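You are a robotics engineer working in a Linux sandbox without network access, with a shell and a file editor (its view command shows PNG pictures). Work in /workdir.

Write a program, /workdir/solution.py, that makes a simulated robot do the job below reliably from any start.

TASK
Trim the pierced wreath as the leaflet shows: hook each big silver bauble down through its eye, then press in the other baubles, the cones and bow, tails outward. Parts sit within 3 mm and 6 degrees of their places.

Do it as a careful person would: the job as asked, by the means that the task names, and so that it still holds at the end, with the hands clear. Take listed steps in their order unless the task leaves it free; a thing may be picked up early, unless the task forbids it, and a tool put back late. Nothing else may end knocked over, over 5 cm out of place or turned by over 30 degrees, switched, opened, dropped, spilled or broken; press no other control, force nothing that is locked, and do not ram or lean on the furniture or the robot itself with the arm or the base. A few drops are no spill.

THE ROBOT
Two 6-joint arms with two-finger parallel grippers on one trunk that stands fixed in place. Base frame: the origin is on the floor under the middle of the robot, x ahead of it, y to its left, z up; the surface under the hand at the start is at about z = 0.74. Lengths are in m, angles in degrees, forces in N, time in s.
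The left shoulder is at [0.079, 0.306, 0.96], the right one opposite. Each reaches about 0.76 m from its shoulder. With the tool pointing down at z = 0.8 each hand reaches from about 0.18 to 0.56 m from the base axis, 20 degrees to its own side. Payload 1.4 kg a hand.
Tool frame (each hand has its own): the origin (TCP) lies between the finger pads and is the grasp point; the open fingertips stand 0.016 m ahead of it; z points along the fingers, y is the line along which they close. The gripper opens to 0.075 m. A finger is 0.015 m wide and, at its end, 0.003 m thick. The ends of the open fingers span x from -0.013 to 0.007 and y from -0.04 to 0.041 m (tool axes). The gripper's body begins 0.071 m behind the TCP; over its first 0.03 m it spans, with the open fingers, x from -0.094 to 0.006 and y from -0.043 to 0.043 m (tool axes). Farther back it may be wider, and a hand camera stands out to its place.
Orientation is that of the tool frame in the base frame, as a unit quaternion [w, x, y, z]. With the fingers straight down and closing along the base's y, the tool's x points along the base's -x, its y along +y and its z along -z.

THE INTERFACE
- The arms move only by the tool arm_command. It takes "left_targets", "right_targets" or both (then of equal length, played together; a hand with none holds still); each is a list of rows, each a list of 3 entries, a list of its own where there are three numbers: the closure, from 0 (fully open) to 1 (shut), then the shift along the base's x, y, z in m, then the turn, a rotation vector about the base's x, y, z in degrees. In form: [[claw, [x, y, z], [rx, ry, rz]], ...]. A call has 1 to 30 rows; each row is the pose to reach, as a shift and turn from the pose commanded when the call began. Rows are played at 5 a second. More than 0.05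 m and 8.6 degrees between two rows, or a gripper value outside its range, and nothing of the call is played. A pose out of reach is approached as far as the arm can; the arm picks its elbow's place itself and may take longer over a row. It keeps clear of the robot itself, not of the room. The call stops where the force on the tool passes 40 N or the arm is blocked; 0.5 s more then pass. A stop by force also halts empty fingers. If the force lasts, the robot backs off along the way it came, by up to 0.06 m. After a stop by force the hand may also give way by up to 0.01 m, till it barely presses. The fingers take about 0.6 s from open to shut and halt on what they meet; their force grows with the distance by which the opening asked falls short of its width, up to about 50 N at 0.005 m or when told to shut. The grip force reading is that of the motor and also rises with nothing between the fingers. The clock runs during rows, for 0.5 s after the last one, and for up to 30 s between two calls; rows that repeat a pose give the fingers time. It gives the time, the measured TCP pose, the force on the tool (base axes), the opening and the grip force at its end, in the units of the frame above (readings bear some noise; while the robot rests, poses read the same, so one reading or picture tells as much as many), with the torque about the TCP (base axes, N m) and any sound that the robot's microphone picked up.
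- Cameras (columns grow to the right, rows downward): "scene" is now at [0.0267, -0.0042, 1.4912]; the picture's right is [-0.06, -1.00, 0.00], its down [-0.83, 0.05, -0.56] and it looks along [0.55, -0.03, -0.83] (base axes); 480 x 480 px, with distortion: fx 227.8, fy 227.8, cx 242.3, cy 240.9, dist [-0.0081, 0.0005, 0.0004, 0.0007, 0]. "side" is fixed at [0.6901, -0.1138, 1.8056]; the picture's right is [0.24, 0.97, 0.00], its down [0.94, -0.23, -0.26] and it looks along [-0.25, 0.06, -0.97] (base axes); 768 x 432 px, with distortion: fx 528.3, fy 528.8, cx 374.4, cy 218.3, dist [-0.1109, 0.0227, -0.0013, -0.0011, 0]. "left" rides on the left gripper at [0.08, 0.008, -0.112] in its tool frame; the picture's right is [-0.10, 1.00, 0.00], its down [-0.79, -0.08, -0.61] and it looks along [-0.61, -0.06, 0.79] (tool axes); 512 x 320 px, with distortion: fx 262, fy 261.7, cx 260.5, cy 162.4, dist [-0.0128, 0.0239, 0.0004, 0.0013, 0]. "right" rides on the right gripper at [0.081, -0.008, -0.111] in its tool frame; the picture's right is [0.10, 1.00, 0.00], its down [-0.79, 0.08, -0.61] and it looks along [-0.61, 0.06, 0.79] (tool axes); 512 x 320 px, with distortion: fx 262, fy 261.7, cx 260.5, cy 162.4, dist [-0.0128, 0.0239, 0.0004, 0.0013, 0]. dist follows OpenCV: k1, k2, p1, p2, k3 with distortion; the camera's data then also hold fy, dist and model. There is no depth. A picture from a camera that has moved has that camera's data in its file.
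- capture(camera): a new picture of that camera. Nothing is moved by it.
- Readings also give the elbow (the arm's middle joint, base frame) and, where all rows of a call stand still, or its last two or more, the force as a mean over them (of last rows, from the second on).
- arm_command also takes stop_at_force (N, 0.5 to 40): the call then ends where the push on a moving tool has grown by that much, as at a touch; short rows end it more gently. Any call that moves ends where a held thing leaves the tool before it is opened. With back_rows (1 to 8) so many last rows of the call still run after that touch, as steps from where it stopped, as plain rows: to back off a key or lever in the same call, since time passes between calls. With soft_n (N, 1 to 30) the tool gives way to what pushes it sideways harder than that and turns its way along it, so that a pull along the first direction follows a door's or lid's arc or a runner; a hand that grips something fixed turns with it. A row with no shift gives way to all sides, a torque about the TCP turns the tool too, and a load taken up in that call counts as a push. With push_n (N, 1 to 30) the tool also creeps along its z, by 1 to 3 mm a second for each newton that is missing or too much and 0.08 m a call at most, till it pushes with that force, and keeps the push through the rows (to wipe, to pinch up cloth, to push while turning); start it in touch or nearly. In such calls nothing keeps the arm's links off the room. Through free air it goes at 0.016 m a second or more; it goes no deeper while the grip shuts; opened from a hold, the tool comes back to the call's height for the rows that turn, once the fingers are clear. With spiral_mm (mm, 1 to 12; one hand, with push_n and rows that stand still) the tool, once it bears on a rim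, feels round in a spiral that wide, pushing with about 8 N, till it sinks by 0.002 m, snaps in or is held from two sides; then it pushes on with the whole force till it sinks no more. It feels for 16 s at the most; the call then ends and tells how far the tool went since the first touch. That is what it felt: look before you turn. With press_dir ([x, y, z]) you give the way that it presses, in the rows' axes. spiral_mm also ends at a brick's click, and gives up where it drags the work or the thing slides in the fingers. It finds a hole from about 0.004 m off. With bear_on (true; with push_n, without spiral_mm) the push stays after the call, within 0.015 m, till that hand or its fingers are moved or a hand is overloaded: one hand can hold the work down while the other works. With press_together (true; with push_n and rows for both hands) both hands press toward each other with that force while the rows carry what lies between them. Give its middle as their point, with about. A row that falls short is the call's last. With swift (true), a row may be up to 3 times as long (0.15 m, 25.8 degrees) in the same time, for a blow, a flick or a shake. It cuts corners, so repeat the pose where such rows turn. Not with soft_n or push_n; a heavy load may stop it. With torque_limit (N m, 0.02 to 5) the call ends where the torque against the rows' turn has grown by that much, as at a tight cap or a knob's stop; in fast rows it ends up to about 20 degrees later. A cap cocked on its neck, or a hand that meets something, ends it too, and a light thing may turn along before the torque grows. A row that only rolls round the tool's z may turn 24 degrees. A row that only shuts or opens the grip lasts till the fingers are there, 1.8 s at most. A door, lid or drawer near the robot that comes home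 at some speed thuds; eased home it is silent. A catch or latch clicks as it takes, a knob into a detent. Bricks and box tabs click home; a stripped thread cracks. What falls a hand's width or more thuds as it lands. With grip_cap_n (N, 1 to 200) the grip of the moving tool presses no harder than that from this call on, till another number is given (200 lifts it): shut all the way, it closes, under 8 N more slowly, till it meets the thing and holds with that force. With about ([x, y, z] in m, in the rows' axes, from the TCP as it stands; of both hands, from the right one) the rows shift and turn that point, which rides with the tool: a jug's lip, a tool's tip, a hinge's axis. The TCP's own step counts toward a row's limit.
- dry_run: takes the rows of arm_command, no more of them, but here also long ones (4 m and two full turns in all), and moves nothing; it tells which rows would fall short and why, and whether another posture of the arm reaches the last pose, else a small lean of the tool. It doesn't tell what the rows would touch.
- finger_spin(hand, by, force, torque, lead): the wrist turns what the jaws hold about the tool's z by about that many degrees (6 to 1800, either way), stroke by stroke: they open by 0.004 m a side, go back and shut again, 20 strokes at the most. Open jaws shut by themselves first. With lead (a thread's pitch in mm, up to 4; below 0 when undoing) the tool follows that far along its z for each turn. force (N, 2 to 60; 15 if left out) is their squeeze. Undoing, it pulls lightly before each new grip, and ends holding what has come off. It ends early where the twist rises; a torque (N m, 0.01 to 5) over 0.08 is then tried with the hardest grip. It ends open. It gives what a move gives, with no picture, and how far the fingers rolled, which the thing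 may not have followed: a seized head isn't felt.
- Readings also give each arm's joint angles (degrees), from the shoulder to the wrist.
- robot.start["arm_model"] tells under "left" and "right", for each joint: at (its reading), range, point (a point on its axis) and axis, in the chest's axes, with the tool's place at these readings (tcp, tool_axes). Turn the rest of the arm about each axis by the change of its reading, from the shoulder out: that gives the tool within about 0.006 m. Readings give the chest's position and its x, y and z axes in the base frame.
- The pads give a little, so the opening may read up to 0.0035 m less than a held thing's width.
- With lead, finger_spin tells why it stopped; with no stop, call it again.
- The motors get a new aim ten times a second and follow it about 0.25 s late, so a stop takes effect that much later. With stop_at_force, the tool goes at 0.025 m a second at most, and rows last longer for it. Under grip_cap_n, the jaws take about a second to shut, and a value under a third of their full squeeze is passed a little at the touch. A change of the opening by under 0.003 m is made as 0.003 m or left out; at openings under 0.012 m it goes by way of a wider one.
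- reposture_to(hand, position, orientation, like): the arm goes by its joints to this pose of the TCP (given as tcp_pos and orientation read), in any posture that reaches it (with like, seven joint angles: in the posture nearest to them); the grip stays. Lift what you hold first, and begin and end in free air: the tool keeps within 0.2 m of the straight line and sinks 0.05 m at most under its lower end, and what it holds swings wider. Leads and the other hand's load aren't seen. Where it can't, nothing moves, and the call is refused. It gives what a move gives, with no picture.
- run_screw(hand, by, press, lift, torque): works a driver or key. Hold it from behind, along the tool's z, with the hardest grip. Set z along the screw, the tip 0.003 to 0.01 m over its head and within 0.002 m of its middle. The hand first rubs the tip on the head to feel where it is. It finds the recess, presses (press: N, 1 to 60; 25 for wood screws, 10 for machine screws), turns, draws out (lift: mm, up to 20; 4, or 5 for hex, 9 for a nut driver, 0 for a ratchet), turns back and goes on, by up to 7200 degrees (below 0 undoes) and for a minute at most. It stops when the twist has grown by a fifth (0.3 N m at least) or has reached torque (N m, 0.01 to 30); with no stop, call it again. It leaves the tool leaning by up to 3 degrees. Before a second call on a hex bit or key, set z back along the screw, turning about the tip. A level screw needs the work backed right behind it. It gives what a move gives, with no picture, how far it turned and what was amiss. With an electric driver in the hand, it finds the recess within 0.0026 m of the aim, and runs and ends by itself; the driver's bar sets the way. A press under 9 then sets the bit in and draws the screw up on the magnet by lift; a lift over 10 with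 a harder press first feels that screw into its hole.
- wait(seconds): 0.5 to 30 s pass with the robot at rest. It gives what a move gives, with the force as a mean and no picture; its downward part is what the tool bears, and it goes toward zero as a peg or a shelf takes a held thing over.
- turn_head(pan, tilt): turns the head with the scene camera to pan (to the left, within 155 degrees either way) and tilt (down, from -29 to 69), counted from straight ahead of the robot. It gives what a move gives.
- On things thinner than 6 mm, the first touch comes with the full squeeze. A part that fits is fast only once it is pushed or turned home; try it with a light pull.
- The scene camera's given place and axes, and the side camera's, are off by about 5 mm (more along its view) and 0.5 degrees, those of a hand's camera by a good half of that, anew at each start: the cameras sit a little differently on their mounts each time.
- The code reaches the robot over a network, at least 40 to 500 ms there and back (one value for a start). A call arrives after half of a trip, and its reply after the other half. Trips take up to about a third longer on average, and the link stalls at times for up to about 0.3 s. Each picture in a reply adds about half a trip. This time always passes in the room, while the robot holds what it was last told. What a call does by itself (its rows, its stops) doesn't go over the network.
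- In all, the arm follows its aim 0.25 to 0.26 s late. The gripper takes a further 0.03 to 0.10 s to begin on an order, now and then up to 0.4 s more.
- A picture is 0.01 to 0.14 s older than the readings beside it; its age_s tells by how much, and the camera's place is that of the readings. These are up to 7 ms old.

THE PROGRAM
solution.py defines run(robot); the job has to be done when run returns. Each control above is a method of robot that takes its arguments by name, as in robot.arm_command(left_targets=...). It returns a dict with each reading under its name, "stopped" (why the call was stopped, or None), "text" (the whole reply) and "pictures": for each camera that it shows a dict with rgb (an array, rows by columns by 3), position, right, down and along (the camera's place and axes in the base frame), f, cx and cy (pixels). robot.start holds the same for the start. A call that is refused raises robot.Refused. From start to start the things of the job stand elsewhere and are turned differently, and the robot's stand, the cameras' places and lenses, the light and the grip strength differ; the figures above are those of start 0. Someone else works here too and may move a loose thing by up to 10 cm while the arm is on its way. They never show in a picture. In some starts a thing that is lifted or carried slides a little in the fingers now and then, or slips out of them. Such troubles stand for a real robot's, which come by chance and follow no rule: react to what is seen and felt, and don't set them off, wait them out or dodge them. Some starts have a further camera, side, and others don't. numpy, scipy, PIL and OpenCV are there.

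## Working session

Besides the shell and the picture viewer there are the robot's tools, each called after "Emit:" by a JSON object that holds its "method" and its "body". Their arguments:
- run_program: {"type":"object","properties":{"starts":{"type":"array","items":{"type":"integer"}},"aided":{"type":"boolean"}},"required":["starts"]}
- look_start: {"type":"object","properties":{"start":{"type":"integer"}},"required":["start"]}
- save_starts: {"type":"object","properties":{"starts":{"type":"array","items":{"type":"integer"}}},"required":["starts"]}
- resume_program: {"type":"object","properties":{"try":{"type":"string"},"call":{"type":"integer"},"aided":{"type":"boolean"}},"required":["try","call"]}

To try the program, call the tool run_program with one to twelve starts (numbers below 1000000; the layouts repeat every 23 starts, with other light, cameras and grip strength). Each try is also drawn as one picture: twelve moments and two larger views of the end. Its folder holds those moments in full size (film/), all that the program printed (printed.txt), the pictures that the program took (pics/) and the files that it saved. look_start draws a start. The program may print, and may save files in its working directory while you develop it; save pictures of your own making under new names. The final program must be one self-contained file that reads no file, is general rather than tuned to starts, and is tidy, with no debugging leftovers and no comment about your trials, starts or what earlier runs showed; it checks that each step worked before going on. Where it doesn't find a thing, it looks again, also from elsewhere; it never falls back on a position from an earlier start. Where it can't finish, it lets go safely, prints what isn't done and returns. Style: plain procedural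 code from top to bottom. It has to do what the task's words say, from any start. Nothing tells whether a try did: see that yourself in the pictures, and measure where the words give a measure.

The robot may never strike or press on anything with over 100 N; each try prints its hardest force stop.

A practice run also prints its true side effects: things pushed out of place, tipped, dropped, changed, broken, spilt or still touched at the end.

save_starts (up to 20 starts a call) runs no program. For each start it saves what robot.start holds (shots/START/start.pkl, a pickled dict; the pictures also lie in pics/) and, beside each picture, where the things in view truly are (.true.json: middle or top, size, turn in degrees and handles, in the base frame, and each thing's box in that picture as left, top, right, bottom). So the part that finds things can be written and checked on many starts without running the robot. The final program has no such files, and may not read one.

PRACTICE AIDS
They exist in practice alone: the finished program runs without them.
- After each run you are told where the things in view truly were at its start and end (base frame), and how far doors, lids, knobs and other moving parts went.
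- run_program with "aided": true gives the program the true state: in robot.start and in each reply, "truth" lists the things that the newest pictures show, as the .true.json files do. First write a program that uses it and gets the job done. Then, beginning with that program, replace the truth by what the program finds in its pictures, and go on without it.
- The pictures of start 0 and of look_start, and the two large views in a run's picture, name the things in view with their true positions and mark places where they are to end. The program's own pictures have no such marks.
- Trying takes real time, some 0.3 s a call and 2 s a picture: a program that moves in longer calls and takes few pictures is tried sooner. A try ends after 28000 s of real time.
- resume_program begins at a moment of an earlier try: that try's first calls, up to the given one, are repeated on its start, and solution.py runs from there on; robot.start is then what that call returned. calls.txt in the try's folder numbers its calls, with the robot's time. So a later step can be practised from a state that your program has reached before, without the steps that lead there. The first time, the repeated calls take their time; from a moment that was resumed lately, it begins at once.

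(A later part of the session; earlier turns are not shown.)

```bash
cd /workdir; cat src/d_shapes.py src/e_fit.py
```

```text
# ---------------------------------------------------------------- the parts' shapes, in mm and upright as they end

def globe(count):
    k = np.arange(count) + 0.5
    z = 1 - 2 * k / count
    return polar(np.sqrt(1 - z * z), k * np.pi * (3 - np.sqrt(5)), z)


def lathe(profile, count=24):
    return np.vstack([polar(radius, np.arange(count) * 2 * np.pi / count, z) for radius, z in profile])


def rounded_box(half, radius):
    return np.sign(globe(150)) * (np.array(half) - radius) + globe(150) * radius


def beads(start, end, count, radius):
    return np.c_[np.linspace(start, end, count), np.full(count, radius)]


def in_metres(kind, materials, importance, probes, solids, wires=(), **lengths):
    """A shape: convex solids and thin wires with their materials, probes of its colours and spheres that fill it."""
    return Record(kind=kind, materials=materials, importance=np.array(importance),
                  probes=[(name, np.array(points) * MM, weight) for name, points, weight in probes],
                  solids=[solid * MM for solid in solids], wires=[wire * MM for wire in wires],
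                  **{name: np.array(length) * MM for name, length in lengths.items()})


def small_bauble(kind, radius):
    return in_metres(kind, [kind] * 2, [0.2, 1], [(kind, np.linspace([0, 0, -25], [0, 0, -31], 4), 1)],
                     [globe(800) * radius, lathe([(5.1, -19), (5.1, -30.8)])], radius=radius, core=23.5,
                     marks=[[0, 0, -31]], root=[0, 0, -24], spheres=[[0, 0, 0, 21], [0, 0, -22, 5], [0, 0, -26.5, 5.4]])


def big_bauble():
    eye, arc = turn(1, 114 * DEG), np.linspace(0.5, 2 * np.pi - 0.5, 24)
    ring = carry(eye, np.c_[0 * arc, 5.44 * np.sin(arc), 40.8 - 5.44 * np.cos(arc)])
    cap = carry(eye, np.linspace([0, 0, 32], [0, 0, 36], 3))
    return in_metres("silver", ["silver", "silver", "wire"], [0.1, 0.5, 1], [("wire", np.vstack([ring[::2], cap]), 1)],
                     [globe(800) * 28.45, carry(eye, lathe([(4.7, 28), (4.7, 34.9)]))], [ring], radius=28.45, core=31,
                     marks=ring[[12]], root=cap[0], spheres=np.vstack([[0, 0, 0, 28.5], [28, 0, -12.5, 5],
                                                          np.c_[ring[::3], np.full(8, 0.8)]]))


def hook():
    legs = [np.linspace([-9, 0, -3], [-9, 0, -37], 18), np.linspace([9, 0, -3], [9, 0, -15.5], 9)]
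    corners = np.array([[x, 0, z] for x in (-1, 1) for z in (-1, 1)])
    return in_metres("hook", ["bead", "wire", "wire"], [0.5, 1, 1],
                     [("bead", corners * 4.7, 0.7), ("wire", legs[0][3::2], 1), ("wire", legs[1][3::2], 0.4)],
                     [rounded_box([6.15, 3.95, 6.15], 1.7)], legs, radius=0, core=8, marks=[legs[0][-1], legs[1][-1]],
                     root=legs[0][5],
                     spheres=np.vstack([np.c_[corners * 2.4, np.full(4, 4)], beads(*legs[0][[0, -1]], 10, 0.7),
                                        beads(*legs[1][[0, -1]], 4, 0.7)]))


def stem(top, end):
    return lathe([(2.1, top), (2.1, end + 1.3), (1.1, end)], 12)


def cone():
    body = lathe([(8.9, -15), (12.3, -10), (13.5, -4), (13.3, 3), (11.6, 10), (8.3, 17), (5, 22), (1.5, 25)])
    return in_metres("cone", ["cone", "stem"], [0.3, 1],
                     [("cone", lathe([(7, -12), (10, 0), (7, 12), (1, 21)], 5), 1),
                      ("stem", np.linspace([0, 0, -18], [0, 0, -34], 6), 1)],
                     [body, stem(-15, -34.8)], radius=0, core=13, marks=[[0, 0, -35]], root=[0, 0, -20],
                     spheres=np.vstack([[[0, 0, -3, 13], [0, 0, 4, 12.5], [0, 0, 13, 9.5], [0, 0, 20, 5]],
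                                        beads([0, 0, -18], [0, 0, -32.7], 5, 2.1)]))


def bow():
    """The tails point along x; the knot with its stem lies 8 mm behind the middle."""
    def mirrored(points):
        return np.vstack([points, np.array(points) * [1, -1, 1, 1][:len(points[0])]])

    loop = np.array([[-7, 8.6, 6.6], [-19.2, 14.4, 6.6], [4.7, 25.7, 11.1], [-24.3, 25.9, 11.1], [6.5, 35.1, 9.1],
                     [-28.9, 35.3, 9.1], [7, 36.2, 0.2], [-29.3, 37.6, 0.2], [5.2, 31.8, -6.8], [-26.3, 31.7, -6.8],
                     [0.6, 5.5, -2.3], [-16.2, 5.8, -2.3]])
    inner = np.array([[-3.9, 0.2, -5], [44, 14, -5.8], [32.8, 22, -5.8], [-1.2, 7.5, -5]])
    outer = np.array([[1.6, 14.8, -5], [36, 34.2, -5.8], [32.8, 22, -5.8], [-1.2, 7.5, -5]])
    ribbon = mirrored([[-8, 0, 0], [-11, 20, 4], [-2, 33, 5], [-21, 30, 5], [10, 8, -5], [24, 14, -5], [40, 15, -5],
                       [35, 27, -5]])
    gaps = mirrored([[38, 0, -5], [54, 18, -5], [28, 42, -5], [-10, 48, 0], [-40, 28, 0], [-32, 0, 0]])
    spheres = mirrored([[-11, 0, 0, 7], [-5, 0, 0, 7], [-9, 13, -1, 5.5], [-6, 21, 1, 7], [-14, 21, 1, 7],
                        [-2, 30, 2, 8.5], [-20, 30, 2, 8.5], [8, 11, -6.5, 1.5], [16, 17, -6.5, 2], [24, 11, -6.5, 2],
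                        [26, 23, -6.5, 2], [42, 15, -6.5, 2], [35, 32, -6.5, 2]])
    return in_metres("bow", ["bow", "stem"] + ["bow"] * 6, [1] * 8,
                     [("bow", ribbon, 2), ("bow", gaps, -1), ("stem", np.linspace([-8, 0, -13], [-8, 0, -27], 4), 0.3)],
                     [rounded_box([9.9, 7, 7], 3) - [8, 0, 0], stem(-6, -31.7) - [8, 0, 0]]
                     + [piece * [1, side, 1] for side in (1, -1) for piece in (loop, inner, outer)], radius=0, core=32,
                     marks=[[-8, 0, -31], [44, 0, 0]], root=[-8, 0, -16],
                     spheres=np.vstack([spheres, beads([-8, 0, -12], [-8, 0, -29.6], 5, 2.1)]))


SHAPES = {shape.kind: shape for shape in (big_bauble(), hook(), small_bauble("red", 20.3), small_bauble("gold", 20.9),
                                          cone(), bow())}


# ---------------------------------------------------------------- fitting shapes to pictures

VIEW_NOISE = np.array([0.7, 0.7, 0.4])
DIMPLE_HEIGHT = 0.7905


def between(value, low, high):
    return np.clip((value - low) / (high - low), 0, 1)


def cue(view, name):
    """How much each pixel looks like one of the parts' materials, from 0 to 1."""
    if name not in view.cues:
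        R, G, B = np.log(cv2.GaussianBlur(view.rgb, (0, 0), 0.7)).transpose(2, 0, 1)
        light = cv2.GaussianBlur(np.log(view.rgb.mean(2)), (0, 0), 0.6)
        if name == "wire":
            box = np.ones((5, 5), np.uint8)
            ridges = [cv2.morphologyEx(light, way, box) for way in (cv2.MORPH_TOPHAT, cv2.MORPH_BLACKHAT)]
            likeness = between(np.maximum(*ridges), 0.05, 0.2)
        elif name == "cone":
            rough = np.clip(np.abs(light - cv2.GaussianBlur(light, (0, 0), 1.8)) * 2000, 0, 255).astype(np.uint8)
            likeness = (between(cv2.medianBlur(rough, 5) / 2000, 0.007, 0.025) * between(light, 5.2, 4.7)
                        * between(R - G, 0.19, 0.29) * between(R - G, 0.7, 0.55) * between(R + B - 2 * G, -0.25, -0.1))
        else:
            likeness = {"red": between(R + B - 2 * G, 0.25, 0.9),
                        "bow": between(R + B - 2 * G, 0.18, 0.4),
                        "gold": between(G - B, 0.4, 0.58) * between(R - G, 0.08, 0.16) * between(R - G, 0.7, 0.55),
                        "bead": between(B - R, 0.2, 0.55),
                        "stem": between(G - 0.85 * R - 0.15 * B, -0.04, 0.08),
                        "silver": between(B - R, -0.35, -0.15) * between(light, 4.3, 4.8)}[name]
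        view.cues[name] = (likeness * view.free).astype(np.float32)
    return view.cues[name]


def unhidden(eye, points, parts=()):
    """Whether none of the given parts' spheres and no fixed thing stands between the eye and each point."""
    steps = np.array([1, 5, 10, 16, 24, 34, 48, 70, 100, 140])[:, None] * MM
    on_the_way = points[..., None, :] + unit(eye - points)[..., None, :] * steps
    return distance_to_room(on_the_way.reshape(-1, 3), parts, MM).reshape(on_the_way.shape[:-1]).min(-1) > 0


def outline(shape, view, T):
    """Points on the outline of a shape at the pose T, their normals in the picture and their pieces' numbers."""
    hulls, rows = [], []
    for piece in shape.solids:
        pixels = project(view, carry(T, piece))
        ring = cv2.convexHull(pixels.astype(np.float32), returnPoints=False)[:, 0]
        ring = np.r_[ring, ring[0]]
        sides = np.diff(pixels[ring], axis=0)
        normals, run = unit(sides)[:, ::-1] * [1, -1], np.r_[0, np.cumsum(norm(sides))]
        at = np.arange(1, run[-1], max(2, run[-1] / 80))
        side = np.searchsorted(run, at) - 1
        share = ((at - run[side]) / norm(sides)[side])[:, None]
        rows.append((piece[ring[side]] * (1 - share) + piece[ring[side + 1]] * share, normals[side]))
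        hulls.append((normals, (normals * pixels[ring[:-1]]).sum(1)))
    for wire in shape.wires:
        rows.append((wire, unit(np.gradient(project(view, carry(T, wire)), axis=0))[:, ::-1] * [1, -1]))
    points, normals = (np.concatenate(column) for column in zip(*rows))
    pieces = np.repeat(np.arange(len(rows)), [len(row[0]) for row in rows])
    pixels, outer = project(view, carry(T, points)), np.ones(len(points), bool)
    for k, (sides, limits) in enumerate(hulls):
        outer &= (pieces == k) | ((pixels @ sides.T - limits).max(1) > 1.2)
    return points[outer], normals[outer], pieces[outer]


def find_edges(part, view, T, reach):
    """Match the visible outline of a part at the pose T to edges and thin lines in the picture."""
    shape = part.shape
    points, normals, pieces = outline(shape, view, T)
    if len(points):
        shown = seen(view, carry(T, points)) & unhidden(view.pose[:3, 3], carry(T, points), part_spheres(part))
        points, normals, pieces = points[shown], normals[shown], pieces[shown]
    if len(points) < 8:
        return None
    pixels = project(view, carry(T, points))
    slide, inside, outside, middle = edge_profiles(view.rgb, pixels, normals, reach + 1.5)
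    light = middle.mean((1, 2))[:, None]
    strength = norm(inside - outside)[:, 3:-3] / light / 1.7
    merit = np.minimum(strength, 0.12 + 0.2 * strength) / 0.15
    for name in set(shape.materials) - {"silver", "wire"}:
        own = np.array(shape.materials)[pieces] == name
        if own.any():
            _, within, beyond, _ = edge_profiles(cue(view, name), pixels[own], normals[own], reach + 1.5)
            merit[own] *= np.clip(2 * (within[:, 2:-4] - beyond[:, 4:-2]), 0.05, 1)
    wire = pieces >= len(shape.solids)
    before, after, on = inside[wire, :-6], outside[wire, 6:], middle[wire, 3:-3]
    strength[wire] = (norm(2 * on - before - after) - 0.8 * norm(before - after)) / light[wire] / 3.4
    merit[wire] = np.clip(strength[wire], 0, 0.1 + 0.2 * strength[wire]) / 0.1
    slide = slide[3:-3]
    offset, _, merit = strongest(slide, strength, merit * np.exp(-0.5 * (slide / reach) ** 2))
    return Record(view=view, points=points, normals=normals, pieces=pieces, trust=np.minimum(merit, 1),
                  found=pixels + normals * offset[:, None])


def edge_misses(edges, T):
    return ((project(edges.view, carry(T, edges.points)) - edges.found) * edges.normals).sum(-1)


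def fit_part(part, views, T, stiffness, reaches=(8, 5, 3, 2, 2), prior=None):
    """Refine a part's pose on its outline in the views, in each of which it may be shifted or swollen a little."""
    prior, count = T if prior is None else prior, len(part.shape.materials)
    for reach in reaches:
        matches = [edges for view in views if (edges := find_edges(part, view, T, reach))]
        slips = np.zeros((len(matches), 3))
        for _ in range(3):
            normal, gradient, couplings = stiffness.copy(), stiffness @ difference(T, prior), []
            for edges, slip in zip(matches, slips):
                misses = edge_misses(edges, nudged(T, SMALL_STEPS))
                J = np.c_[(misses[1:] - misses[0]).T / 1e-5, edges.normals, edges.pieces < len(part.shape.solids)]
                edges.miss = misses[0] + J[:, 6:] @ slip
                weighted = J.T * edges.trust / (1 + (2.5 * edges.miss / reach) ** 2)
                H, g = weighted @ J, weighted @ misses[0]
                own = np.linalg.inv(H[6:, 6:] + np.diag((VIEW_NOISE * [edges.view.slack, edges.view.slack, 1]) ** -2))
                normal += H[:6, :6] - H[:6, 6:] @ own @ H[6:, :6]
                gradient += g[:6] - H[:6, 6:] @ own @ g[6:]
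                couplings.append((own, H[6:, :6], g[6:]))
            step = -np.linalg.solve(normal, gradient)
            T, slips = nudged(T, step), [-own @ (g + H @ step) for own, H, g in couplings]
    met, expected = np.zeros((2, count))
    for edges in matches:
        edges.met = (edges.trust > 0.2) & (np.abs(edges.miss) < 1.2)
        met += np.bincount(edges.pieces, edges.met, count)
        expected += np.bincount(edges.pieces, minlength=count)
    return Record(pose=T, covariance=np.linalg.inv(normal), met=met, expected=expected, matches=matches, slips=slips)


def probe_merit(shape, views, T):
    """How well the colours agree with the shape at each of the poses T."""
    merit = np.zeros(len(T))
    for view in views:
        centres = project(view, T[:, None, :3, 3])
        radius = shape.core * view.focal[0] / norm(T[0, :3, 3] - view.pose[:3, 3])
        for name, points, weight in shape.probes:
            pixels = project(view, carry(T, points))
            likeness = cv2.GaussianBlur(cv2.dilate(cue(view, name), np.ones((1 + 2 * (name == "wire"),) * 2)), (0, 0), 1)
            counted = norm(pixels - centres) > radius if norm(points).min() > shape.core else 1
            merit += weight * (sample(likeness - 0.3 * view.free, pixels) * counted).mean(1)
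    heights = carry(T, shape.spheres[:, :3])[..., 2] - shape.spheres[:, 3]
    return merit / len(views) - np.maximum(TABLE - 0.002 - heights.min(1), 0) / 0.02 - heights[:, -1] / 0.3


def likely_poses(shape, views, centre, spread):
    """A few distinct poses near a centre that agree best with the colours in the views."""
    T = pose(centre + random.normal(size=(12000, 3)) * spread / 2, Rotation.random(12000, random).as_matrix())
    merit = probe_merit(shape, views, T)
    for keep, angle in ((150, 14), (80, 10), (40, 7), (20, 5), (12, 3), (6, 0)):
        marks, chosen = carry(T, shape.marks), []
        for i in np.argsort(-merit)[:600]:
            if len(chosen) < keep and (norm(marks[chosen] - marks[i]).max(-1, initial=0) > 0.006).all():
                chosen.append(i)
        T = T[chosen]
        if not angle:
            return T
        steps = random.normal(size=(len(T), 2400 // keep, 6)) * np.repeat([spread * angle / 14, angle * DEG], 3)
        trials = nudged(T[:, None], steps * (np.arange(steps.shape[1]) > 0)[:, None])
        merits = probe_merit(shape, views, trials.reshape(-1, 4, 4)).reshape(len(T), -1)
        T, merit = trials[np.arange(len(T)), merits.argmax(1)], merits.max(1)


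def votes(shape, views, centres):
    """How well a blob of the shape's colour and size shows at each centre, over the views that can see it."""
    around = polar(1, np.arange(8) * np.pi / 4)[:, :2]
    total, count = np.zeros((2, len(centres)))
    for view in views:
        pixels, distance = project(view, centres), norm(centres - view.pose[:3, 3])
        shown = seen(view, centres)
        if shown.any():
            shown[shown] = unhidden(view.pose[:3, 3], centres[shown] + UP * shape.core / 2)
        offsets = around * (shape.core * view.focal[0] / distance)[:, None, None]
        likeness = cv2.GaussianBlur(cue(view, shape.materials[0]), (0, 0), 1.5)
        inner, middle, outer = (sample(likeness, pixels[:, None] + k * offsets).mean(1) for k in (0.3, 0.65, 1.5))
        weight = shown * np.minimum(0.3 / distance, 1.5) ** 2
        total, count = total + weight * ((inner + middle) / 2 - 0.7 * outer), count + weight
    return total / (count + 0.3)


def grid(low, high, cell):
    return np.stack(np.meshgrid(*map(np.arange, low, high, [cell] * 3), indexing="ij"), -1).reshape(-1, 3)


def spring(shift, angle):
    return np.diag(np.r_[np.ones(3) * shift, np.ones(3) * angle] ** -2.0)


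def edge_field(view):
    """The direction of the edges in a picture, as the cosine and sine of twice their normal's angle."""
    if "edges" not in view.cues:
        image = cv2.GaussianBlur(np.log(view.rgb), (0, 0), 0.8)
        dx, dy = (cv2.Sobel(image, -1, *order, scale=0.125) for order in ((1, 0), (0, 1)))
        xx, yy, xy = (cv2.GaussianBlur(product.mean(2), (0, 0), 0.7) for product in (dx * dx, dy * dy, dx * dy))
        view.cues["edges"] = np.dstack([xx - yy, 2 * xy]) * (view.free / (xx + yy + 0.012 ** 2))[..., None]
    return view.cues["edges"]


def rim_votes(shape, views, centres):
    """How well the rim of a ball shows around each of a set of centres."""
    total = np.zeros(len(centres))
    for view in views:
        pixels = project(view, ball_rims(view.pose[:3, 3], centres, shape.radius))
        x, y = unit(np.roll(pixels, 1, 1) - np.roll(pixels, -1, 1)).transpose(2, 0, 1)
        total += (sample(edge_field(view), pixels) * np.dstack([y * y - x * x, -2 * x * y])).sum(-1).mean(1)
    return total / len(views)


def search_part(part, views, centre):
    """The best fit of a part that lies near a centre, turned any way."""
    shape = part.shape
    if shape.kind == "silver":
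        centres = np.vstack([grid(np.r_[centre[:2] - 0.034, z], np.r_[centre[:2] + 0.034, z + MM], 1.5 * MM)
                             for z in (TABLE + shape.radius, DIMPLE_HEIGHT)])
        centre = centres[(rim_votes(shape, views, centres) + 0.3 * votes(shape, views, centres)).argmax()]
    else:
        centres = grid(centre - 0.024, centre + 0.024, 0.004)
        centre = centres[votes(shape, views, centres).argmax()]
        if shape.radius:
            centres = grid(centre - 0.012, centre + 0.012, 1.5 * MM)
            centre = centres[rim_votes(shape, views, centres).argmax()]
    return fit_any_way(part, views, centre)


def merit_of(shape, fit):
    return (fit.met - 0.4 * fit.expected) @ shape.importance


def buried(shape, T):
    """How many of a shape's spheres lie inside the wreath but in none of its holes."""
    local = carry(inverse(world.wreath) @ T, shape.spheres[:, :3])
    bores, angles = np.array([(BORES[kind], angle * DEG) for kind, angle in PLACES]).T
    in_hole = (norm((local[:, None] - polar(HOLE_CIRCLE, angles))[..., :2]) < bores + 3 * MM).any(1)
    return ((local[:, 2] < -3 * MM) & (np.abs(norm(local[:, :2]) - HOLE_CIRCLE) < 0.022) & ~in_hole).sum()


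def fit_any_way(part, views, centre):
    shape, loose = part.shape, partial(fit_part, part, views, stiffness=spring(0.005, 0.2), reaches=(5, 3, 2))
    starts = likely_poses(shape, views, centre, 0 if shape.radius else shape.core / 4)
    fits = [loose(T) for T in (pose(centre, part.pose[:3, :3]), *starts)]
    if shape.kind == "silver":
        level = [pose(centre) @ turn(2, heading(carry(T, shape.marks)[0] - centre)) for T in starts[:3]]
        fits = [loose(T, stiffness=spring(0.005, [2 * DEG, 2 * DEG, 0.2])) for T in level] + fits
    if shape.kind == "hook":
        fits += [loose(pose(centre) @ turn(2, spin * DEG) @ lie) for spin in (0, 30, 60) for lie in (turn(0, 90 * DEG), np.eye(4))]
        bead = max(fits, key=lambda fit: fit.met[0] - 0.4 * fit.expected[0]).pose
        fits += [loose(bead @ turn(1, quarter * DEG) @ turn(2, flip * DEG)) for quarter in (0, 90, 180, 270) for flip in (0, 180)]
    fits.insert(0, fit_part(part, views, part.pose, spring(0.003, 0.05)))
    return fits[np.argmax([merit_of(shape, fit) - 4 * buried(shape, fit.pose) - min(2 * rank, 6)
                           for rank, fit in enumerate(fits)])]
```

```bash
cd /workdir; cat src/h_plan.py
```

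```text
# ---------------------------------------------------------------- planning grips

TIP, TIP_HALF = 16 * MM, 7.2 * MM
PLAY, RELEASE = 4.5 * MM, 2 * MM
APPROACH, STANDOFF = 0.045, 0.06
# How high each part's origin lies over the wreath's top when it is home, and how it lies on the table.
SEATS = {"silver": [0, 0, 22.2], "hook": [9, 0, 15.3], "red": [0, 0, 20.3], "gold": [0, 0, 20.3], "cone": [0, 0, 15.5],
         "bow": [8, 0, 10]}
LYING = {"silver": [], "hook": [turn(0, 90 * DEG), turn(0, -90 * DEG)], "red": [turn(1, 58 * DEG)],
         "gold": [turn(1, 58 * DEG)], "cone": [turn(1, 90 * DEG)], "bow": [turn(1, 26 * DEG)]}
ROUND = ("red", "gold", "cone")
# A hook holds whichever way it is turned; the way that the leaflet shows is preferred by so much.
HOOK_HEADING, HOOK_PREFERENCE = 120 * DEG, 1.0
WORK_LIMITS = LIMITS + np.array([[2, 2, 7, 3, 3, 3], [-2, -2, -2, -3, -3, -3]]) * DEG
# Heights over its seat at which a part may be let go, to be pressed home afterwards, and what that costs.
LIFTS = {"hook": [(9 * MM, 2.5)], "cone": [(9 * MM, 1)]}
# Where the fingertips press on each part, and how far apart, in mm.
POKES = {"hook": ([-1, 0, 6.15], 0), "cone": ([0, 0, 22.5], 9), "red": ([0, 0, 18.7], 16), "gold": ([0, 0, 19.3], 16),
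         "bow": ([-8, 0, 7], 0)}


def seat(kind, angle, spin):
    """The pose of a part that is home in the place at an angle of the wreath, turned by spin."""
    return world.wreath @ pose(polar(HOLE_CIRCLE, angle * DEG)) @ turn(2, spin) @ pose(np.array(SEATS[kind]) * MM)


def goals(place):
    """The poses in which a part may end in its place, first the one that the leaflet shows."""
    kind, angle = PLACES[place]
    if kind == "silver":
        return seat(kind, angle, heading(polar(1, PLACES[place + 3][1] * DEG) - polar(1, angle * DEG)))[None]
    return seat(kind, angle, angle * DEG)[None] if kind == "bow" else seat(kind, angle, HOOK_HEADING + np.arange(24) * 15 * DEG)


def nearest_goal(part, place):
    """The pose at home that is nearest to a part's."""
    if len(goals(place)) == 1:
        return goals(place)[0]
    R = world.wreath[:3, :3].T @ part.pose[:3, :3]
    return seat(part.kind, PLACES[place][1], np.arctan2(R[1, 0] - R[0, 1], R[0, 0] + R[1, 1]))


def pinches(frames, width, depth, up=None, cost=0.0):
    """Grips that close along the y axes of frames, with the fingertips reaching by depth past their origins."""
    count = len(frames)
    G = frames @ turn(1, any_angles(count)) @ turn(2, np.pi * random.integers(2, size=count))
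    rise = np.tile(-UP, (count, 1)) if up is None else np.array(up) @ G[:, :3, :3]
    rise = rise * -np.sign(rise[:, 2:])
    along = -TIP_HALF * np.clip(rise[:, 0] / 0.42, -1, 1)
    height = random.uniform(*depth, count) * MM - along * rise[:, 0] - TIP_HALF * np.abs(rise[:, 0])
    height -= (width / 2 + PLAY + 3 * MM) * np.abs(rise[:, 1])
    G = G @ pose(-(np.c_[along, np.zeros(count), np.full(count, TIP)] + rise * height[:, None]))
    return G, np.full(count, width), np.full(count, cost)


def at(count, centre, spins, other=None):
    """Upright frames at a point of a part, or between two, in mm, turned by angles from a range in degrees."""
    centres = random.uniform(centre, centre if other is None else other, (count, 3))
    return pose(centres * MM) @ turn(2, random.uniform(*spins, count) * DEG)


def sample_grips(shape):
    """Many tool poses in a part's frame at which it can be pinched, their widths and costs."""
    any_way, along, across, flat, count = (-180, 180), (0, 0), (90, 90), [0, 1, 0], 10000
    if shape.radius:
        sets = [pinches(pose(np.zeros(3), Rotation.random(5 * count, random).as_matrix()), 2 * shape.radius, (6, 11))]
    elif shape.kind == "cone":
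        sets = [pinches(at(4 * count, [0, 0, 0], any_way), 0.0265, (6, 10)),
                pinches(at(count, [0, 0, -25], any_way), 0.0042, (3, 4), cost=0.5)]
    elif shape.kind == "hook":
        sets = [pinches(at(count, [0, 0, -14.5], across, [0, 0, -12]), 0.0194, (3.6, 3.6), flat),
                pinches(at(count, [-1, 0, 1], along, [2, 0, 1]), 0.0079, (1.5, 4))]
    else:
        sets = [pinches(at(count, [-8, 0, 0], across), 0.0195, (2, 4), UP)]
    return (np.concatenate(column) for column in zip(*sets))


def useful_grips(part, ends):
    """Grips at which the fingers meet only what they are to hold, many of which suit where the part is or belongs.
    The bow may first be pinched askew; it then squares itself to the fingers."""
    poses, widths, costs = sample_grips(part.shape)
    askew = random.uniform(-15, 15, len(poses)) * (part.kind == "bow") * random.integers(2, size=len(poses))
    firsts = poses @ pose(TIP * UP) @ turn(0, askew * DEG) @ pose(-TIP * UP + np.abs(askew[:, None]) * UP * -0.07 * MM)
    chosen = [random.permutation(len(poses))[:2000]]
    for rest, G in ((part.pose, firsts), (ends[0], poses), (ends[len(ends) // 2], poses)):
        chosen.append(random.permutation(reachable(part, rest[None], G)[2])[:400])
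    g = np.unique(np.concatenate(chosen))
    for G, gap, room in ((poses, 0, -1.5 * MM), (firsts, 2 * PLAY, 0)):
        hand = placed(G[g], hand_spheres(widths[g] + gap))
        distance = distance_to_spheres(hand[..., :3].reshape(-1, 3), part.shape.spheres).reshape(len(g), -1)
        g = g[(distance - hand[..., 3]).min(1) > room]
    return Record(poses=poses[g], firsts=firsts[g], widths=widths[g], costs=costs[g] + np.abs(askew[g]) / 12,
                  rough=(part.kind == "hook") & (np.abs(poses[g, 1, 1]) < 0.9))


def support(points):
    """The height of the board or the table under each point, and how far the point is within that top's edge."""
    corners = np.array(list(itertools.product((-1, 1), (-1, 1), (0,))))
    things = [carry(world.boxes[name][0], corners * world.boxes[name][1]) for name in BOARDS]
    things += [part.pose[:3, 3] for part in world.parts if not part.holder]
    things.append(carry(world.wreath, polar(0.16, np.arange(12) * 30 * DEG)))
    hull = cv2.convexHull(np.vstack(things)[:, :2].astype(np.float32))
    heights = np.full(len(points), TABLE)
    within = np.array([cv2.pointPolygonTest(hull, (float(x), float(y)), True) for x, y in points[:, :2]])
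    for name in BOARDS:
        local = carry(inverse(world.boxes[name][0]), points)[:, :2]
        inside = (BOARDS[name][1] - np.abs(local)).min(1)
        hollow = norm(local[:, None] - DIMPLES).min(1) - BORES["silver"] if name == "left" else 1
        heights[inside > 0], within[inside > 0] = BOARD_TOP, np.minimum(inside, hollow)[inside > 0]
    return heights, within


def stations(part):
    """Poses in which a part can be set down to be taken anew: in a free place of the wreath, or lying."""
    kind, shape = part.kind, part.shape
    taken = np.array([other.pose[:3, 3] for other in world.parts if other is not part]).reshape(-1, 3)
    spins = np.arange(24) * 15 * DEG
    poses = [seat(kind, angle, spins + random.uniform()) for host, angle in PLACES if host == kind == "silver"
             and (norm(taken - carry(world.wreath, polar(HOLE_CIRCLE, angle * DEG)[None])) > 0.03).all()]
    if kind == "silver" and not part.holder:
        poses.append(pose(part.pose[:3, 3]) @ turn(2, spins))
    lyings = LYING[kind]
    if kind in ("red", "gold") and part.pose[2, 2] < 0:
        lyings = lyings + [turn(1, np.arccos(part.pose[2, 2]) - 45 * DEG)]
    for lying in lyings:
        count = 4000
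        T = turn(2, any_angles(count)) @ lying @ turn(2, any_angles(count) * (kind in ROUND))
        T[:, :2, 3] = world.wreath[:2, 3] + random.uniform([-0.25, -0.48], [0.2, 0.4], (count, 2))
        heights, within = support(T[:, :3, 3])
        ends = support(carry(T, shape.marks[:1])[:, 0])
        T[:, 2, 3] = heights - (carry(lying, shape.spheres[:, :3])[:, 2] - shape.spheres[:, 3]).min()
        T = T[(within > 0.004 + shape.core * (heights > TABLE)) & (ends[0] == heights) & (ends[1] > 0)]
        T = T[room_of(placed(shifted(T, 0.015 * UP), shape.spheres), part, 0.02) > 0.0145]
        far = np.max([norm((T[:, :3, 3] - arm.shoulder)[:, :2]) for arm in world.arms.values()], 0)
        poses.append(T[np.argsort(far * random.uniform(1, 1.8, len(T)))[:200 // len(lyings)]])
    return np.concatenate(poses + [np.zeros((0, 4, 4))])


def room_of(spheres, part, far):
    """How far each set of spheres keeps from everything but the table and the given part, up to about far."""
    distance = distance_to_room(spheres[..., :3].reshape(-1, 3), part_spheres(part), far + spheres[..., 3].max(initial=0))
    return (distance.reshape(spheres.shape[:-1]) - spheres[..., 3]).min(-1)


def strain(q):
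    """The cost of working at the joint angles q: endless at the joints' limits."""
    room = joint_room(q, WORK_LIMITS)
    return np.where(room > 0, np.maximum(1 - room / (12 * DEG), 0) ** 2, np.inf)


def link_room(arm, q, part):
    """How much room an arm has above its hand at the joint angles q, up to 2 cm."""
    links = link_spheres(arm, np.nan_to_num(q))
    return np.minimum(room_of(links, part, 0.02), (links[..., 2] - links[..., 3]).min(-1) - TABLE)


def hand_room(hand, part, fingers, low):
    """How much room sets of the hand's spheres have; fingertips that reach low down may touch what the part lies on."""
    tips, body = hand[:, fingers] + np.multiply.outer(low, [0, 0, 0.006, 0])[:, None], hand[:, ~fingers] + [0, 0, 0, 0.004]
    return np.min([np.minimum((spheres[..., 2] - spheres[..., 3]).min(1) - TABLE, room_of(spheres, part, 0.006))
                   for spheres in (tips, body)], 0)


def lies_low(part, rests):
    return (part.kind == "hook") & (np.abs(rests[..., 2, 1]) > 0.9)


def crowding(arm, part, rests, grips, widths, play):
    """The further cost of grips for what the hand comes near, there and on its way in and out."""
    T, room, effort = rests @ grips, np.full(len(grips), 0.006), np.zeros(len(grips))
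    for out, up in ((0, 0), (0.008, 0), (APPROACH, 0), (0.018, 0), (0.03, 0), (0, 0.02), (0, 0.045)):
        live = np.flatnonzero((room > 0.5 * MM) & np.isfinite(effort))
        if not len(live):
            break
        poses = shifted(T[live], up * way_up(T[live]) + out * way_out(T[live]))
        q = joints_for(arm, poses)
        effort[live] = np.maximum(effort[live], strain(q))
        if out in (0, APPROACH):
            room[live] = np.minimum(room[live], link_room(arm, q, part) - 0.008)
        hand = placed(poses, hand_spheres(widths[live] + 2 * play[live] * (not up)))
        room[live] = np.minimum(room[live], hand_room(hand, part, hand_spheres(0)[:, 2] > -0.04, lies_low(part, rests[live])))
        if out:
            own = placed(inverse(rests[live]), hand)
            distance = distance_to_spheres(own[..., :3].reshape(-1, 3), part.shape.spheres).reshape(len(live), -1)
            room[live] *= (distance - own[..., 3]).min(1) > -0.5 * MM
    return np.where(room > 0.5 * MM, 2 * (1 - room / 0.006) ** 2 + effort, np.inf)


HAND_CORNERS = np.vstack([BODY_POINTS[[0, 4, 25, 29, -2, -1]], np.array([[-96, 20, -51, 3], [-96, -20, -51, 3],
                                                                         [-30, 0, -10, 0]]) * MM])


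def reachable(part, rests, grips):
    """The arms, rests and grips that go together by a quick check, and the cost of each such set."""
    corners = placed(grips, HAND_CORNERS)
    heights = np.einsum("ri,gci->rgc", rests[:, 2, :3], corners[..., :3]) + rests[:, 2, 3, None, None] - corners[..., 3]
    steep = rests[:, 2, :3] @ grips[:, :3, 2].T < -np.where(lies_low(part, rests), 0.8, 0.4)[:, None]
    r, g = np.nonzero((heights.min(2) > TABLE) & steep)
    tools, slant_cost = rests[r] @ grips[g], np.where(lies_low(part, rests[r]), 6, 0.6)
    costs = np.array([strain(backward(arm, tools) - arm.errors[:6]) for arm in world.arms.values()])
    some = np.flatnonzero(np.isfinite(costs).any(0))
    room = hand_room(placed(tools[some], HAND_CORNERS), part, HAND_CORNERS[:, 2] > -0.04, lies_low(part, rests[r[some]]))
    costs[:, some[room < 0.5 * MM]] = np.inf
    a, e = np.nonzero(np.isfinite(costs))
    return a, r[e], g[e], costs[a, e] + 1 + slant_cost[e] * (1 + tools[e, 2, 2]) + random.uniform(0, 0.05, len(e))


def meetings(arm):
    """Tool poses low over the middle of the table, at which an arm can offer a part to the other."""
    T = pose(random.uniform([0.26, -0.2, 0.84], [0.52, 0.2, 0.98], (30000, 3))) @ downward(30000, 85 * DEG)
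    return T[strain(backward(arm, T)) < 0.5]


def distance_to_fingers(points, gap):
    """How far points in the tool frame are from the fingers at an opening."""
    x, y, z = np.moveaxis(points, -1, 0)
    y, front, thickness = np.abs(y) - gap / 2, np.interp(z, FINGER_Z, FINGER_FRONT), np.interp(z, FINGER_Z, FINGER_THICKNESS)
    outside = [np.maximum(0.7 * (front - x), x - FINGER_BACK), np.maximum(-y, y - thickness), z - TIP]
    return norm(np.maximum(np.stack(outside, -1), 0))


def room_between(relative, given, taken):
    """How much room two hands leave each other on a part. The taking one is at the poses relative to the giving one,
    and the two hold the part by the given and taken widths."""
    bodies = placed(relative, BODY_POINTS)
    distance = distance_to_spheres(bodies[..., :3].reshape(-1, 3), BODY_POINTS).reshape(len(bodies), -1)
    rooms = [(distance - bodies[..., 3]).min(1) - 0.015]
    for gaps in ((given, taken), (given, taken + 2 * PLAY), (given + 2 * RELEASE, taken)):
        for T, (own, other) in ((relative, gaps), (inverse(relative), gaps[::-1])):
            hand = placed(T, hand_spheres(other))
            rooms.append((distance_to_fingers(hand[..., :3], own[:, None]) - 1.5 * hand[..., 3]).min(1))
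    return np.min(rooms, 0)


# A part's way is sought in a graph. Its nodes are each arm's grips and then the poses in which the part may rest:
# first where it is, then where it may end. On an edge it is taken, put down or passed from hand to hand.
EDGE = np.dtype([("tail", int), ("head", int), ("cost", float), ("lift", float), ("checked", bool)])


def add_edges(graph, tails, heads, costs, lift=0.0):
    edges = np.zeros(len(costs), EDGE)
    edges["tail"], edges["head"], edges["cost"], edges["lift"] = tails, heads, costs, lift
    graph.edges = np.concatenate([graph.edges, edges])


def add_rests(graph, which, taking, putting, lift=0.0, toll=0.0):
    """Add the edges on which the part is taken from some of its rests, or put there."""
    grips = graph.grips.poses if putting else graph.grips.firsts
    for some in np.array_split(which, len(which) // 25 + 1):
        a, r, g, costs = reachable(graph.part, shifted(graph.rests[some], lift * UP), grips)
        hands, rests = a * graph.size + g, 2 * graph.size + some[r]
        if taking:
            add_edges(graph, rests, hands, costs + graph.grips.costs[g])
        if putting:
            tolls = toll + 3 * graph.grips.rough[g] + HOOK_PREFERENCE * (graph.part.kind == "hook") * (rests != graph.goals[0])
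            add_edges(graph, hands, rests, costs + tolls * np.isin(rests, graph.goals), lift)


def add_passes(graph):
    """Add edges on which the part is passed on, from grips that are easy to come by to grips that lead on well."""
    edges, size, graph.meetings = graph.edges, graph.size, [meetings(arm)[:300] for arm in world.arms.values()]
    hands, outer = np.minimum(edges["tail"], edges["head"]), is_outer(graph)
    for group in itertools.product((hands < size, hands >= size), (edges["tail"] == hands, edges["head"] == hands)):
        check_edges(graph, random.permutation(np.flatnonzero(outer & group[0] & group[1] & ~edges["checked"]))[:250])
    behind, ahead = (cost[:2 * size].reshape(2, size) for cost in costs_to_ends(graph, edges[edges["checked"] | ~outer]))
    for a in (0, 1):
        orders = [np.argsort(cost)[:np.isfinite(cost).sum()] for cost in (behind[a], ahead[1 - a])]
        given, taken = (np.r_[order[:50], random.permutation(order[50:])[:40]] for order in orders)
        cosines = np.einsum("aik,bik->kab", graph.grips.poses[given, :3, :3], graph.grips.poses[taken, :3, :3])
        i, j = np.nonzero((np.abs(cosines[1]) < 0.6) & (np.abs(cosines[2]) < 0.55))
        add_edges(graph, a * size + given[i], (1 - a) * size + taken[j], 1.2 + 3 * graph.grips.rough[taken[j]] + cosines[2, i, j] ** 2)


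def is_outer(graph):
    """Which edges take the part from where it is or put it where it may end."""
    rests = np.maximum(graph.edges["tail"], graph.edges["head"]) - 2 * graph.size
    return (rests >= 0) & (rests <= len(graph.goals))


def check_edges(graph, which):
    """Add to the costs of edges for what the hands come near."""
    edges, grips, size = graph.edges[which], graph.grips, graph.size
    hands, rests = np.minimum(edges["tail"], edges["head"]), np.maximum(edges["tail"], edges["head"]) - 2 * size
    taking, g = edges["head"] == hands, hands % size
    for a, arm in enumerate(world.arms.values()):
        if (own := (rests >= 0) & (hands // size == a)).any():
            poses = np.where(taking[own, None, None], grips.firsts[g[own]], grips.poses[g[own]])
            edges["cost"][own] += crowding(arm, graph.part, shifted(graph.rests[rests[own]], edges["lift"][own, None] * UP),
                                           poses, grips.widths[g[own]], np.where(taking[own], PLAY, RELEASE))
        if (own := (rests < 0) & (edges["tail"] // size == a)).any():
            given, taken = edges["tail"][own] % size, edges["head"][own] % size
            relative = inverse(grips.poses[given]) @ grips.poses[taken]
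            room = room_between(relative, grips.widths[given], grips.widths[taken])
            reached = (strain(backward(other_arm(arm), graph.meetings[a] @ relative[:, None])) < 0.5).mean(1)
            costs = 3 * np.maximum(1 - room / 0.008, 0) ** 2 + np.maximum(1 - reached / 0.06, 0)
            edges["cost"][own] += np.where((room > 3 * MM) & (reached > 0.015), costs, np.inf)
    edges["checked"] = True
    graph.edges[which] = edges


def costs_to_ends(graph, edges):
    """The cost of the cheapest way from the start to each node, and from each node to a goal, in eight steps at most."""
    behind, ahead = np.full((2, 2 * graph.size + len(graph.rests)), np.inf)
    behind[graph.start], ahead[graph.goals] = 0, 0
    tails, heads, costs = (np.ascontiguousarray(edges[key]) for key in ("tail", "head", "cost"))
    for _ in range(8):
        np.minimum.at(behind, heads, behind[tails] + costs)
        np.minimum.at(ahead, tails, ahead[heads] + costs)
    return behind, ahead


def cheapest(graph):
    """The edges of the cheapest way through the graph. Only those of the most promising ways are checked for room."""
    edges = graph.edges
    for _ in range(100):
        behind, ahead = costs_to_ends(graph, edges)
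        through = behind[edges["tail"]] + edges["cost"] + ahead[edges["head"]]
        best = through < ahead[graph.start] + 1e-6
        if edges["checked"][best].all():
            return edges[best][np.unique(behind[edges["tail"][best]], return_index=True)[1]]
        urgency = np.where(edges["checked"], np.inf, through - 0.7 * is_outer(graph) - 100 * best)
        batch = np.argsort(urgency)[:120]
        check_edges(graph, batch[np.isfinite(urgency[batch])])
    return edges[:0]


def plan(part, ends):
    """The cheapest way to bring a part to one of the poses ends: the grip in which it is carried first,
    and the rest or the other hand's grip to which that leads. None if there is no way."""
    arms, grips = list(world.arms.values()), useful_grips(part, ends)
    rests, size = np.concatenate([part.pose[None], ends, stations(part)]), len(grips.poses)
    graph = Record(part=part, grips=grips, rests=rests, size=size, start=2 * size, edges=np.zeros(0, EDGE),
                   goals=2 * size + 1 + np.arange(len(ends)))
    if part.holder:
        grips.poses[0] = grips.firsts[0] = inverse(part.in_hand)
        grips.widths[0], grips.rough[0] = part.width, part.kind == "hook" and part.width > 0.01
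        graph.start = size * (part.holder is arms[1])
    else:
        add_rests(graph, np.array([0]), True, False)
    for lift, toll in [(0, 0), *LIFTS.get(part.kind, ())]:
        add_rests(graph, 1 + np.arange(len(ends)), False, True, lift, toll)
    way = cheapest(graph)
    for enough, by_stations in ((3.6, False), (5.4, True)):
        if not len(way) or way["cost"].sum() > enough - bool(part.holder):
            if by_stations:
                add_rests(graph, np.arange(1 + len(ends), len(rests)), True, True)
            add_passes(graph)
            way = cheapest(graph)
    print("  plan cost %.2f" % way["cost"].sum(), "edges", len(graph.edges), "legs", [(("LR"[e["head"] // size], round(grips.widths[e["head"] % size] * 1e3)) if e["head"] < 2 * size else ("put", round(e["lift"] * 1e3))) + ((round(np.arccos(-(rests[max(e["head"], e["tail"]) - 2 * size] @ grips.poses[min(e["head"], e["tail"]) % size])[2, 2]) / DEG),) if max(e["head"], e["tail"]) >= 2 * size else ("pass",)) + (round(float(e["cost"]), 1),) for e in way])  #D
    if not len(way):
        print("  no plan", "at start", np.isfinite(graph.edges["cost"][graph.edges["tail"] == graph.start]).sum(), "at goal", np.isfinite(graph.edges["cost"][np.isin(graph.edges["head"], graph.goals)]).sum())  #D
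        return None

    def grip_at(node):
        return Record(arm=arms[node // size], grip=grips.firsts[node % size], squared=grips.poses[node % size],
                      width=grips.widths[node % size])

    edge = way[0 if part.holder else 1]
    leg = grip_at(edge["tail"])
    leg.taker = grip_at(edge["head"]) if edge["head"] < 2 * size else None
    leg.rest, leg.lift, leg.home = rests[max(edge["head"] - 2 * size, 0)], edge["lift"], edge["head"] in graph.goals
    return leg


def plan_meeting(part, taker):
    """Joint angles at which a held part can be taken over by the other hand."""
    giver, T = part.holder, meetings(part.holder)
    arms = [giver, giver, taker.arm, taker.arm]
    tools = [tool @ pose(-out * UP) for tool in (T, T @ part.in_hand @ taker.grip) for out in (0, STANDOFF)]
    q = np.array([joints_for(arm, tool) for arm, tool in zip(arms, tools)])
    costs = strain(q).sum(0) + 4 * T[:, 2, 3] + 0.1 * np.nan_to_num(joint_distance(giver.q, q[0]))
    some = np.argsort(costs)[:min(np.isfinite(costs).sum(), 800)]
    bodies = [arm_spheres(arm, angles[some], 0.04) for arm, angles in zip(arms, q)]
    spheres = np.concatenate(bodies, 1)
    apart = np.min([(norm(one[:, :, None, :3] - other[:, None, :len(LINK_POINTS), :3]) - one[:, :, None, 3]
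                     - other[:, None, :len(LINK_POINTS), 3]).min((1, 2)) for one, other in (bodies[::2], bodies[2::-2])], 0)
    room = np.min([room_of(spheres, part, 0.03), (spheres[..., 2] - spheres[..., 3]).min(1) - TABLE, apart - 0.015], 0)
    if room.max(initial=0) < 0.018:
        raise Trouble(f"there is no room to pass the {part.kind} part on")
    return q[0, some[np.argmin(costs[some] + 300 * np.maximum(0.03 - room, 0))]]


def plan_poke(part, rest):
    """The best way to press on the top of a part with the fingertips, down to a rest."""
    top, gap = POKES[part.kind]
    pokes, widths, _ = pinches(at(3000, top, (-180, 180)), gap * MM, (0, 0), UP)
    arms, (a, _, g, costs) = list(world.arms.values()), reachable(part, rest[None], pokes)
    costs += 3 * (1 + pokes[g, 2, 2])
    for i, arm in enumerate(arms):
        own = a == i
        costs[own] += crowding(arm, part, rest[None][0 * g[own]], pokes[g[own]], widths[g[own]], 0 * g[own])
    if not np.isfinite(costs).any():
        raise Trouble(f"there is no room to press on the {part.kind} part")
    return Record(arm=arms[a[costs.argmin()]], grip=pokes[g[costs.argmin()]], width=gap * MM)


def ease(part, shifts):
    """How easy a part is to grip once it is shifted: near an arm, with room around it and safely on the table."""
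    centres = part.pose[:3, 3] + shifts
    far = np.min([norm((centres - arm.shoulder)[:, :2]) for arm in world.arms.values()], 0)
    room = sum(np.minimum(room_of(placed(pose(centres), np.array([[0, 0, height, 0]])), part, enough), enough)
               for height, enough in ((0.005, 0.05), (0.11, 0.11)))
    return room - 2 * np.maximum(far - 0.48, 0) + np.minimum(support(centres)[1], 0) * 0.3


def plan_stroke(part):
    """A stroke of the fingertips that pushes or draws a lying part to where it is easier to grip."""
    own, count = placed(part.pose, part.shape.spheres), 60000
    centre = carry(part.pose, np.array([[0, 0, -3 * MM * (part.kind == "hook")]]))[0]
    shifts = polar(np.array([[0.02], [0.035], [0.055], [0.08]]), np.arange(36) * 10 * DEG).reshape(-1, 3)
    passing = shifted(part.pose, np.linspace(0, shifts, 9))
    room = room_of(placed(passing.reshape(-1, 4, 4), part.shape.spheres), part, 0.01).reshape(9, -1)
    gains = (ease(part, shifts) - ease(part, 0 * shifts)) * (room.min(0) > np.minimum(room[0], 0.003) - MM)
    if gains.max() < 0.004:
        raise Trouble(f"there is no better spot for the {part.kind} part")
    s = random.choice(np.flatnonzero(gains > 0.25 * gains.max()), count)
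    ways, gap = unit(shifts[s]), 0.013 * (part.kind in ("red", "gold"))
    T = downward(count, 68 * DEG)
    tips = hand_spheres(gap)[hand_spheres(0)[:, 2] > -0.025]
    ground, top = (own[:, 2] - own[:, 3]).min(), (own[:, 2] + own[:, 3]).max()
    heights = ground + (top - ground) * random.uniform(0.1, 0.7, count) * (part.kind != "hook")
    facing = np.abs((T[:, :3, 1] * ways).sum(1))
    squarely = 1 - facing if gap else facing
    lowest = carry(T, tips[tips[:, 2] == TIP, :3])
    T[:, :3, 3] = np.c_[centre[:2] - lowest[..., :2].mean(1), heights - lowest[..., 2].min(1)]
    best = (-np.inf, None)
    for arm in world.arms.values():
        k = np.flatnonzero(np.isfinite(strain(joints_for(arm, shifted(T, -0.012 * ways)))))
        k = k[hand_room(placed(T[k], HAND_CORNERS), part, HAND_CORNERS[:, 2] > -0.04, k < 0) > 0]
        k = k[np.argsort(random.uniform(0, 1, len(k)) - squarely[k])[:700]]
        if not len(k):
            continue
        offsets = (own[:, :3] - carry(T[k], tips[:, :3])[:, :, None]).reshape(len(k), -1, 3)
        radii, along = (tips[:, 3:] + own[:, 3] + MM).ravel(), (offsets * ways[k, None]).sum(-1)
        chord = np.sqrt(np.maximum(radii ** 2 - (offsets ** 2).sum(-1) + along ** 2, 0))
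        meets = np.where(chord > 0, along - chord, 1)
        square = ((chord / radii) * (meets < meets.min(1, keepdims=True) + 2 * MM)).max(1)
        starts = shifted(T[k], ways[k] * (meets.min(1, keepdims=True) - 3 * MM))
        costs = np.zeros(len(k))
        for share in (0, 0.33, 0.67, 1):
            rests = shifted(part.pose, shifts[s[k]] * share)
            costs = np.maximum(costs, crowding(arm, part, rests, inverse(part.pose) @ starts, np.full(len(k), gap), 0 * k))
        merits = np.where(square > 0.45, 3 * gains[s[k]] / gains.max() + 2 * square + 3 * squarely[k] - costs
                          - 12 * norm(shifts[s[k]]), -np.inf)
        i = merits.argmax()
        if merits[i] > best[0]:
            best = merits[i], Record(arm=arm, grip=inverse(part.pose) @ starts[i], width=gap, shift=shifts[s[k[i]]])
            print("  stroke", arm.name, "merit %.2f square %.2f cost %.2f tilt %.0f" % (merits[i], square[i], costs[i], np.arccos(-starts[i, 2, 2]) / DEG), shifts[s[k[i]]] * 1e3, (starts[i, :3, 3] + TIP * starts[i, :3, 2] - centre) * 1e3, np.isfinite(merits).sum())  #D
    if best[1] is None:
        raise Trouble(f"there is no way to move the {part.kind} part")
    return best[1]
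```

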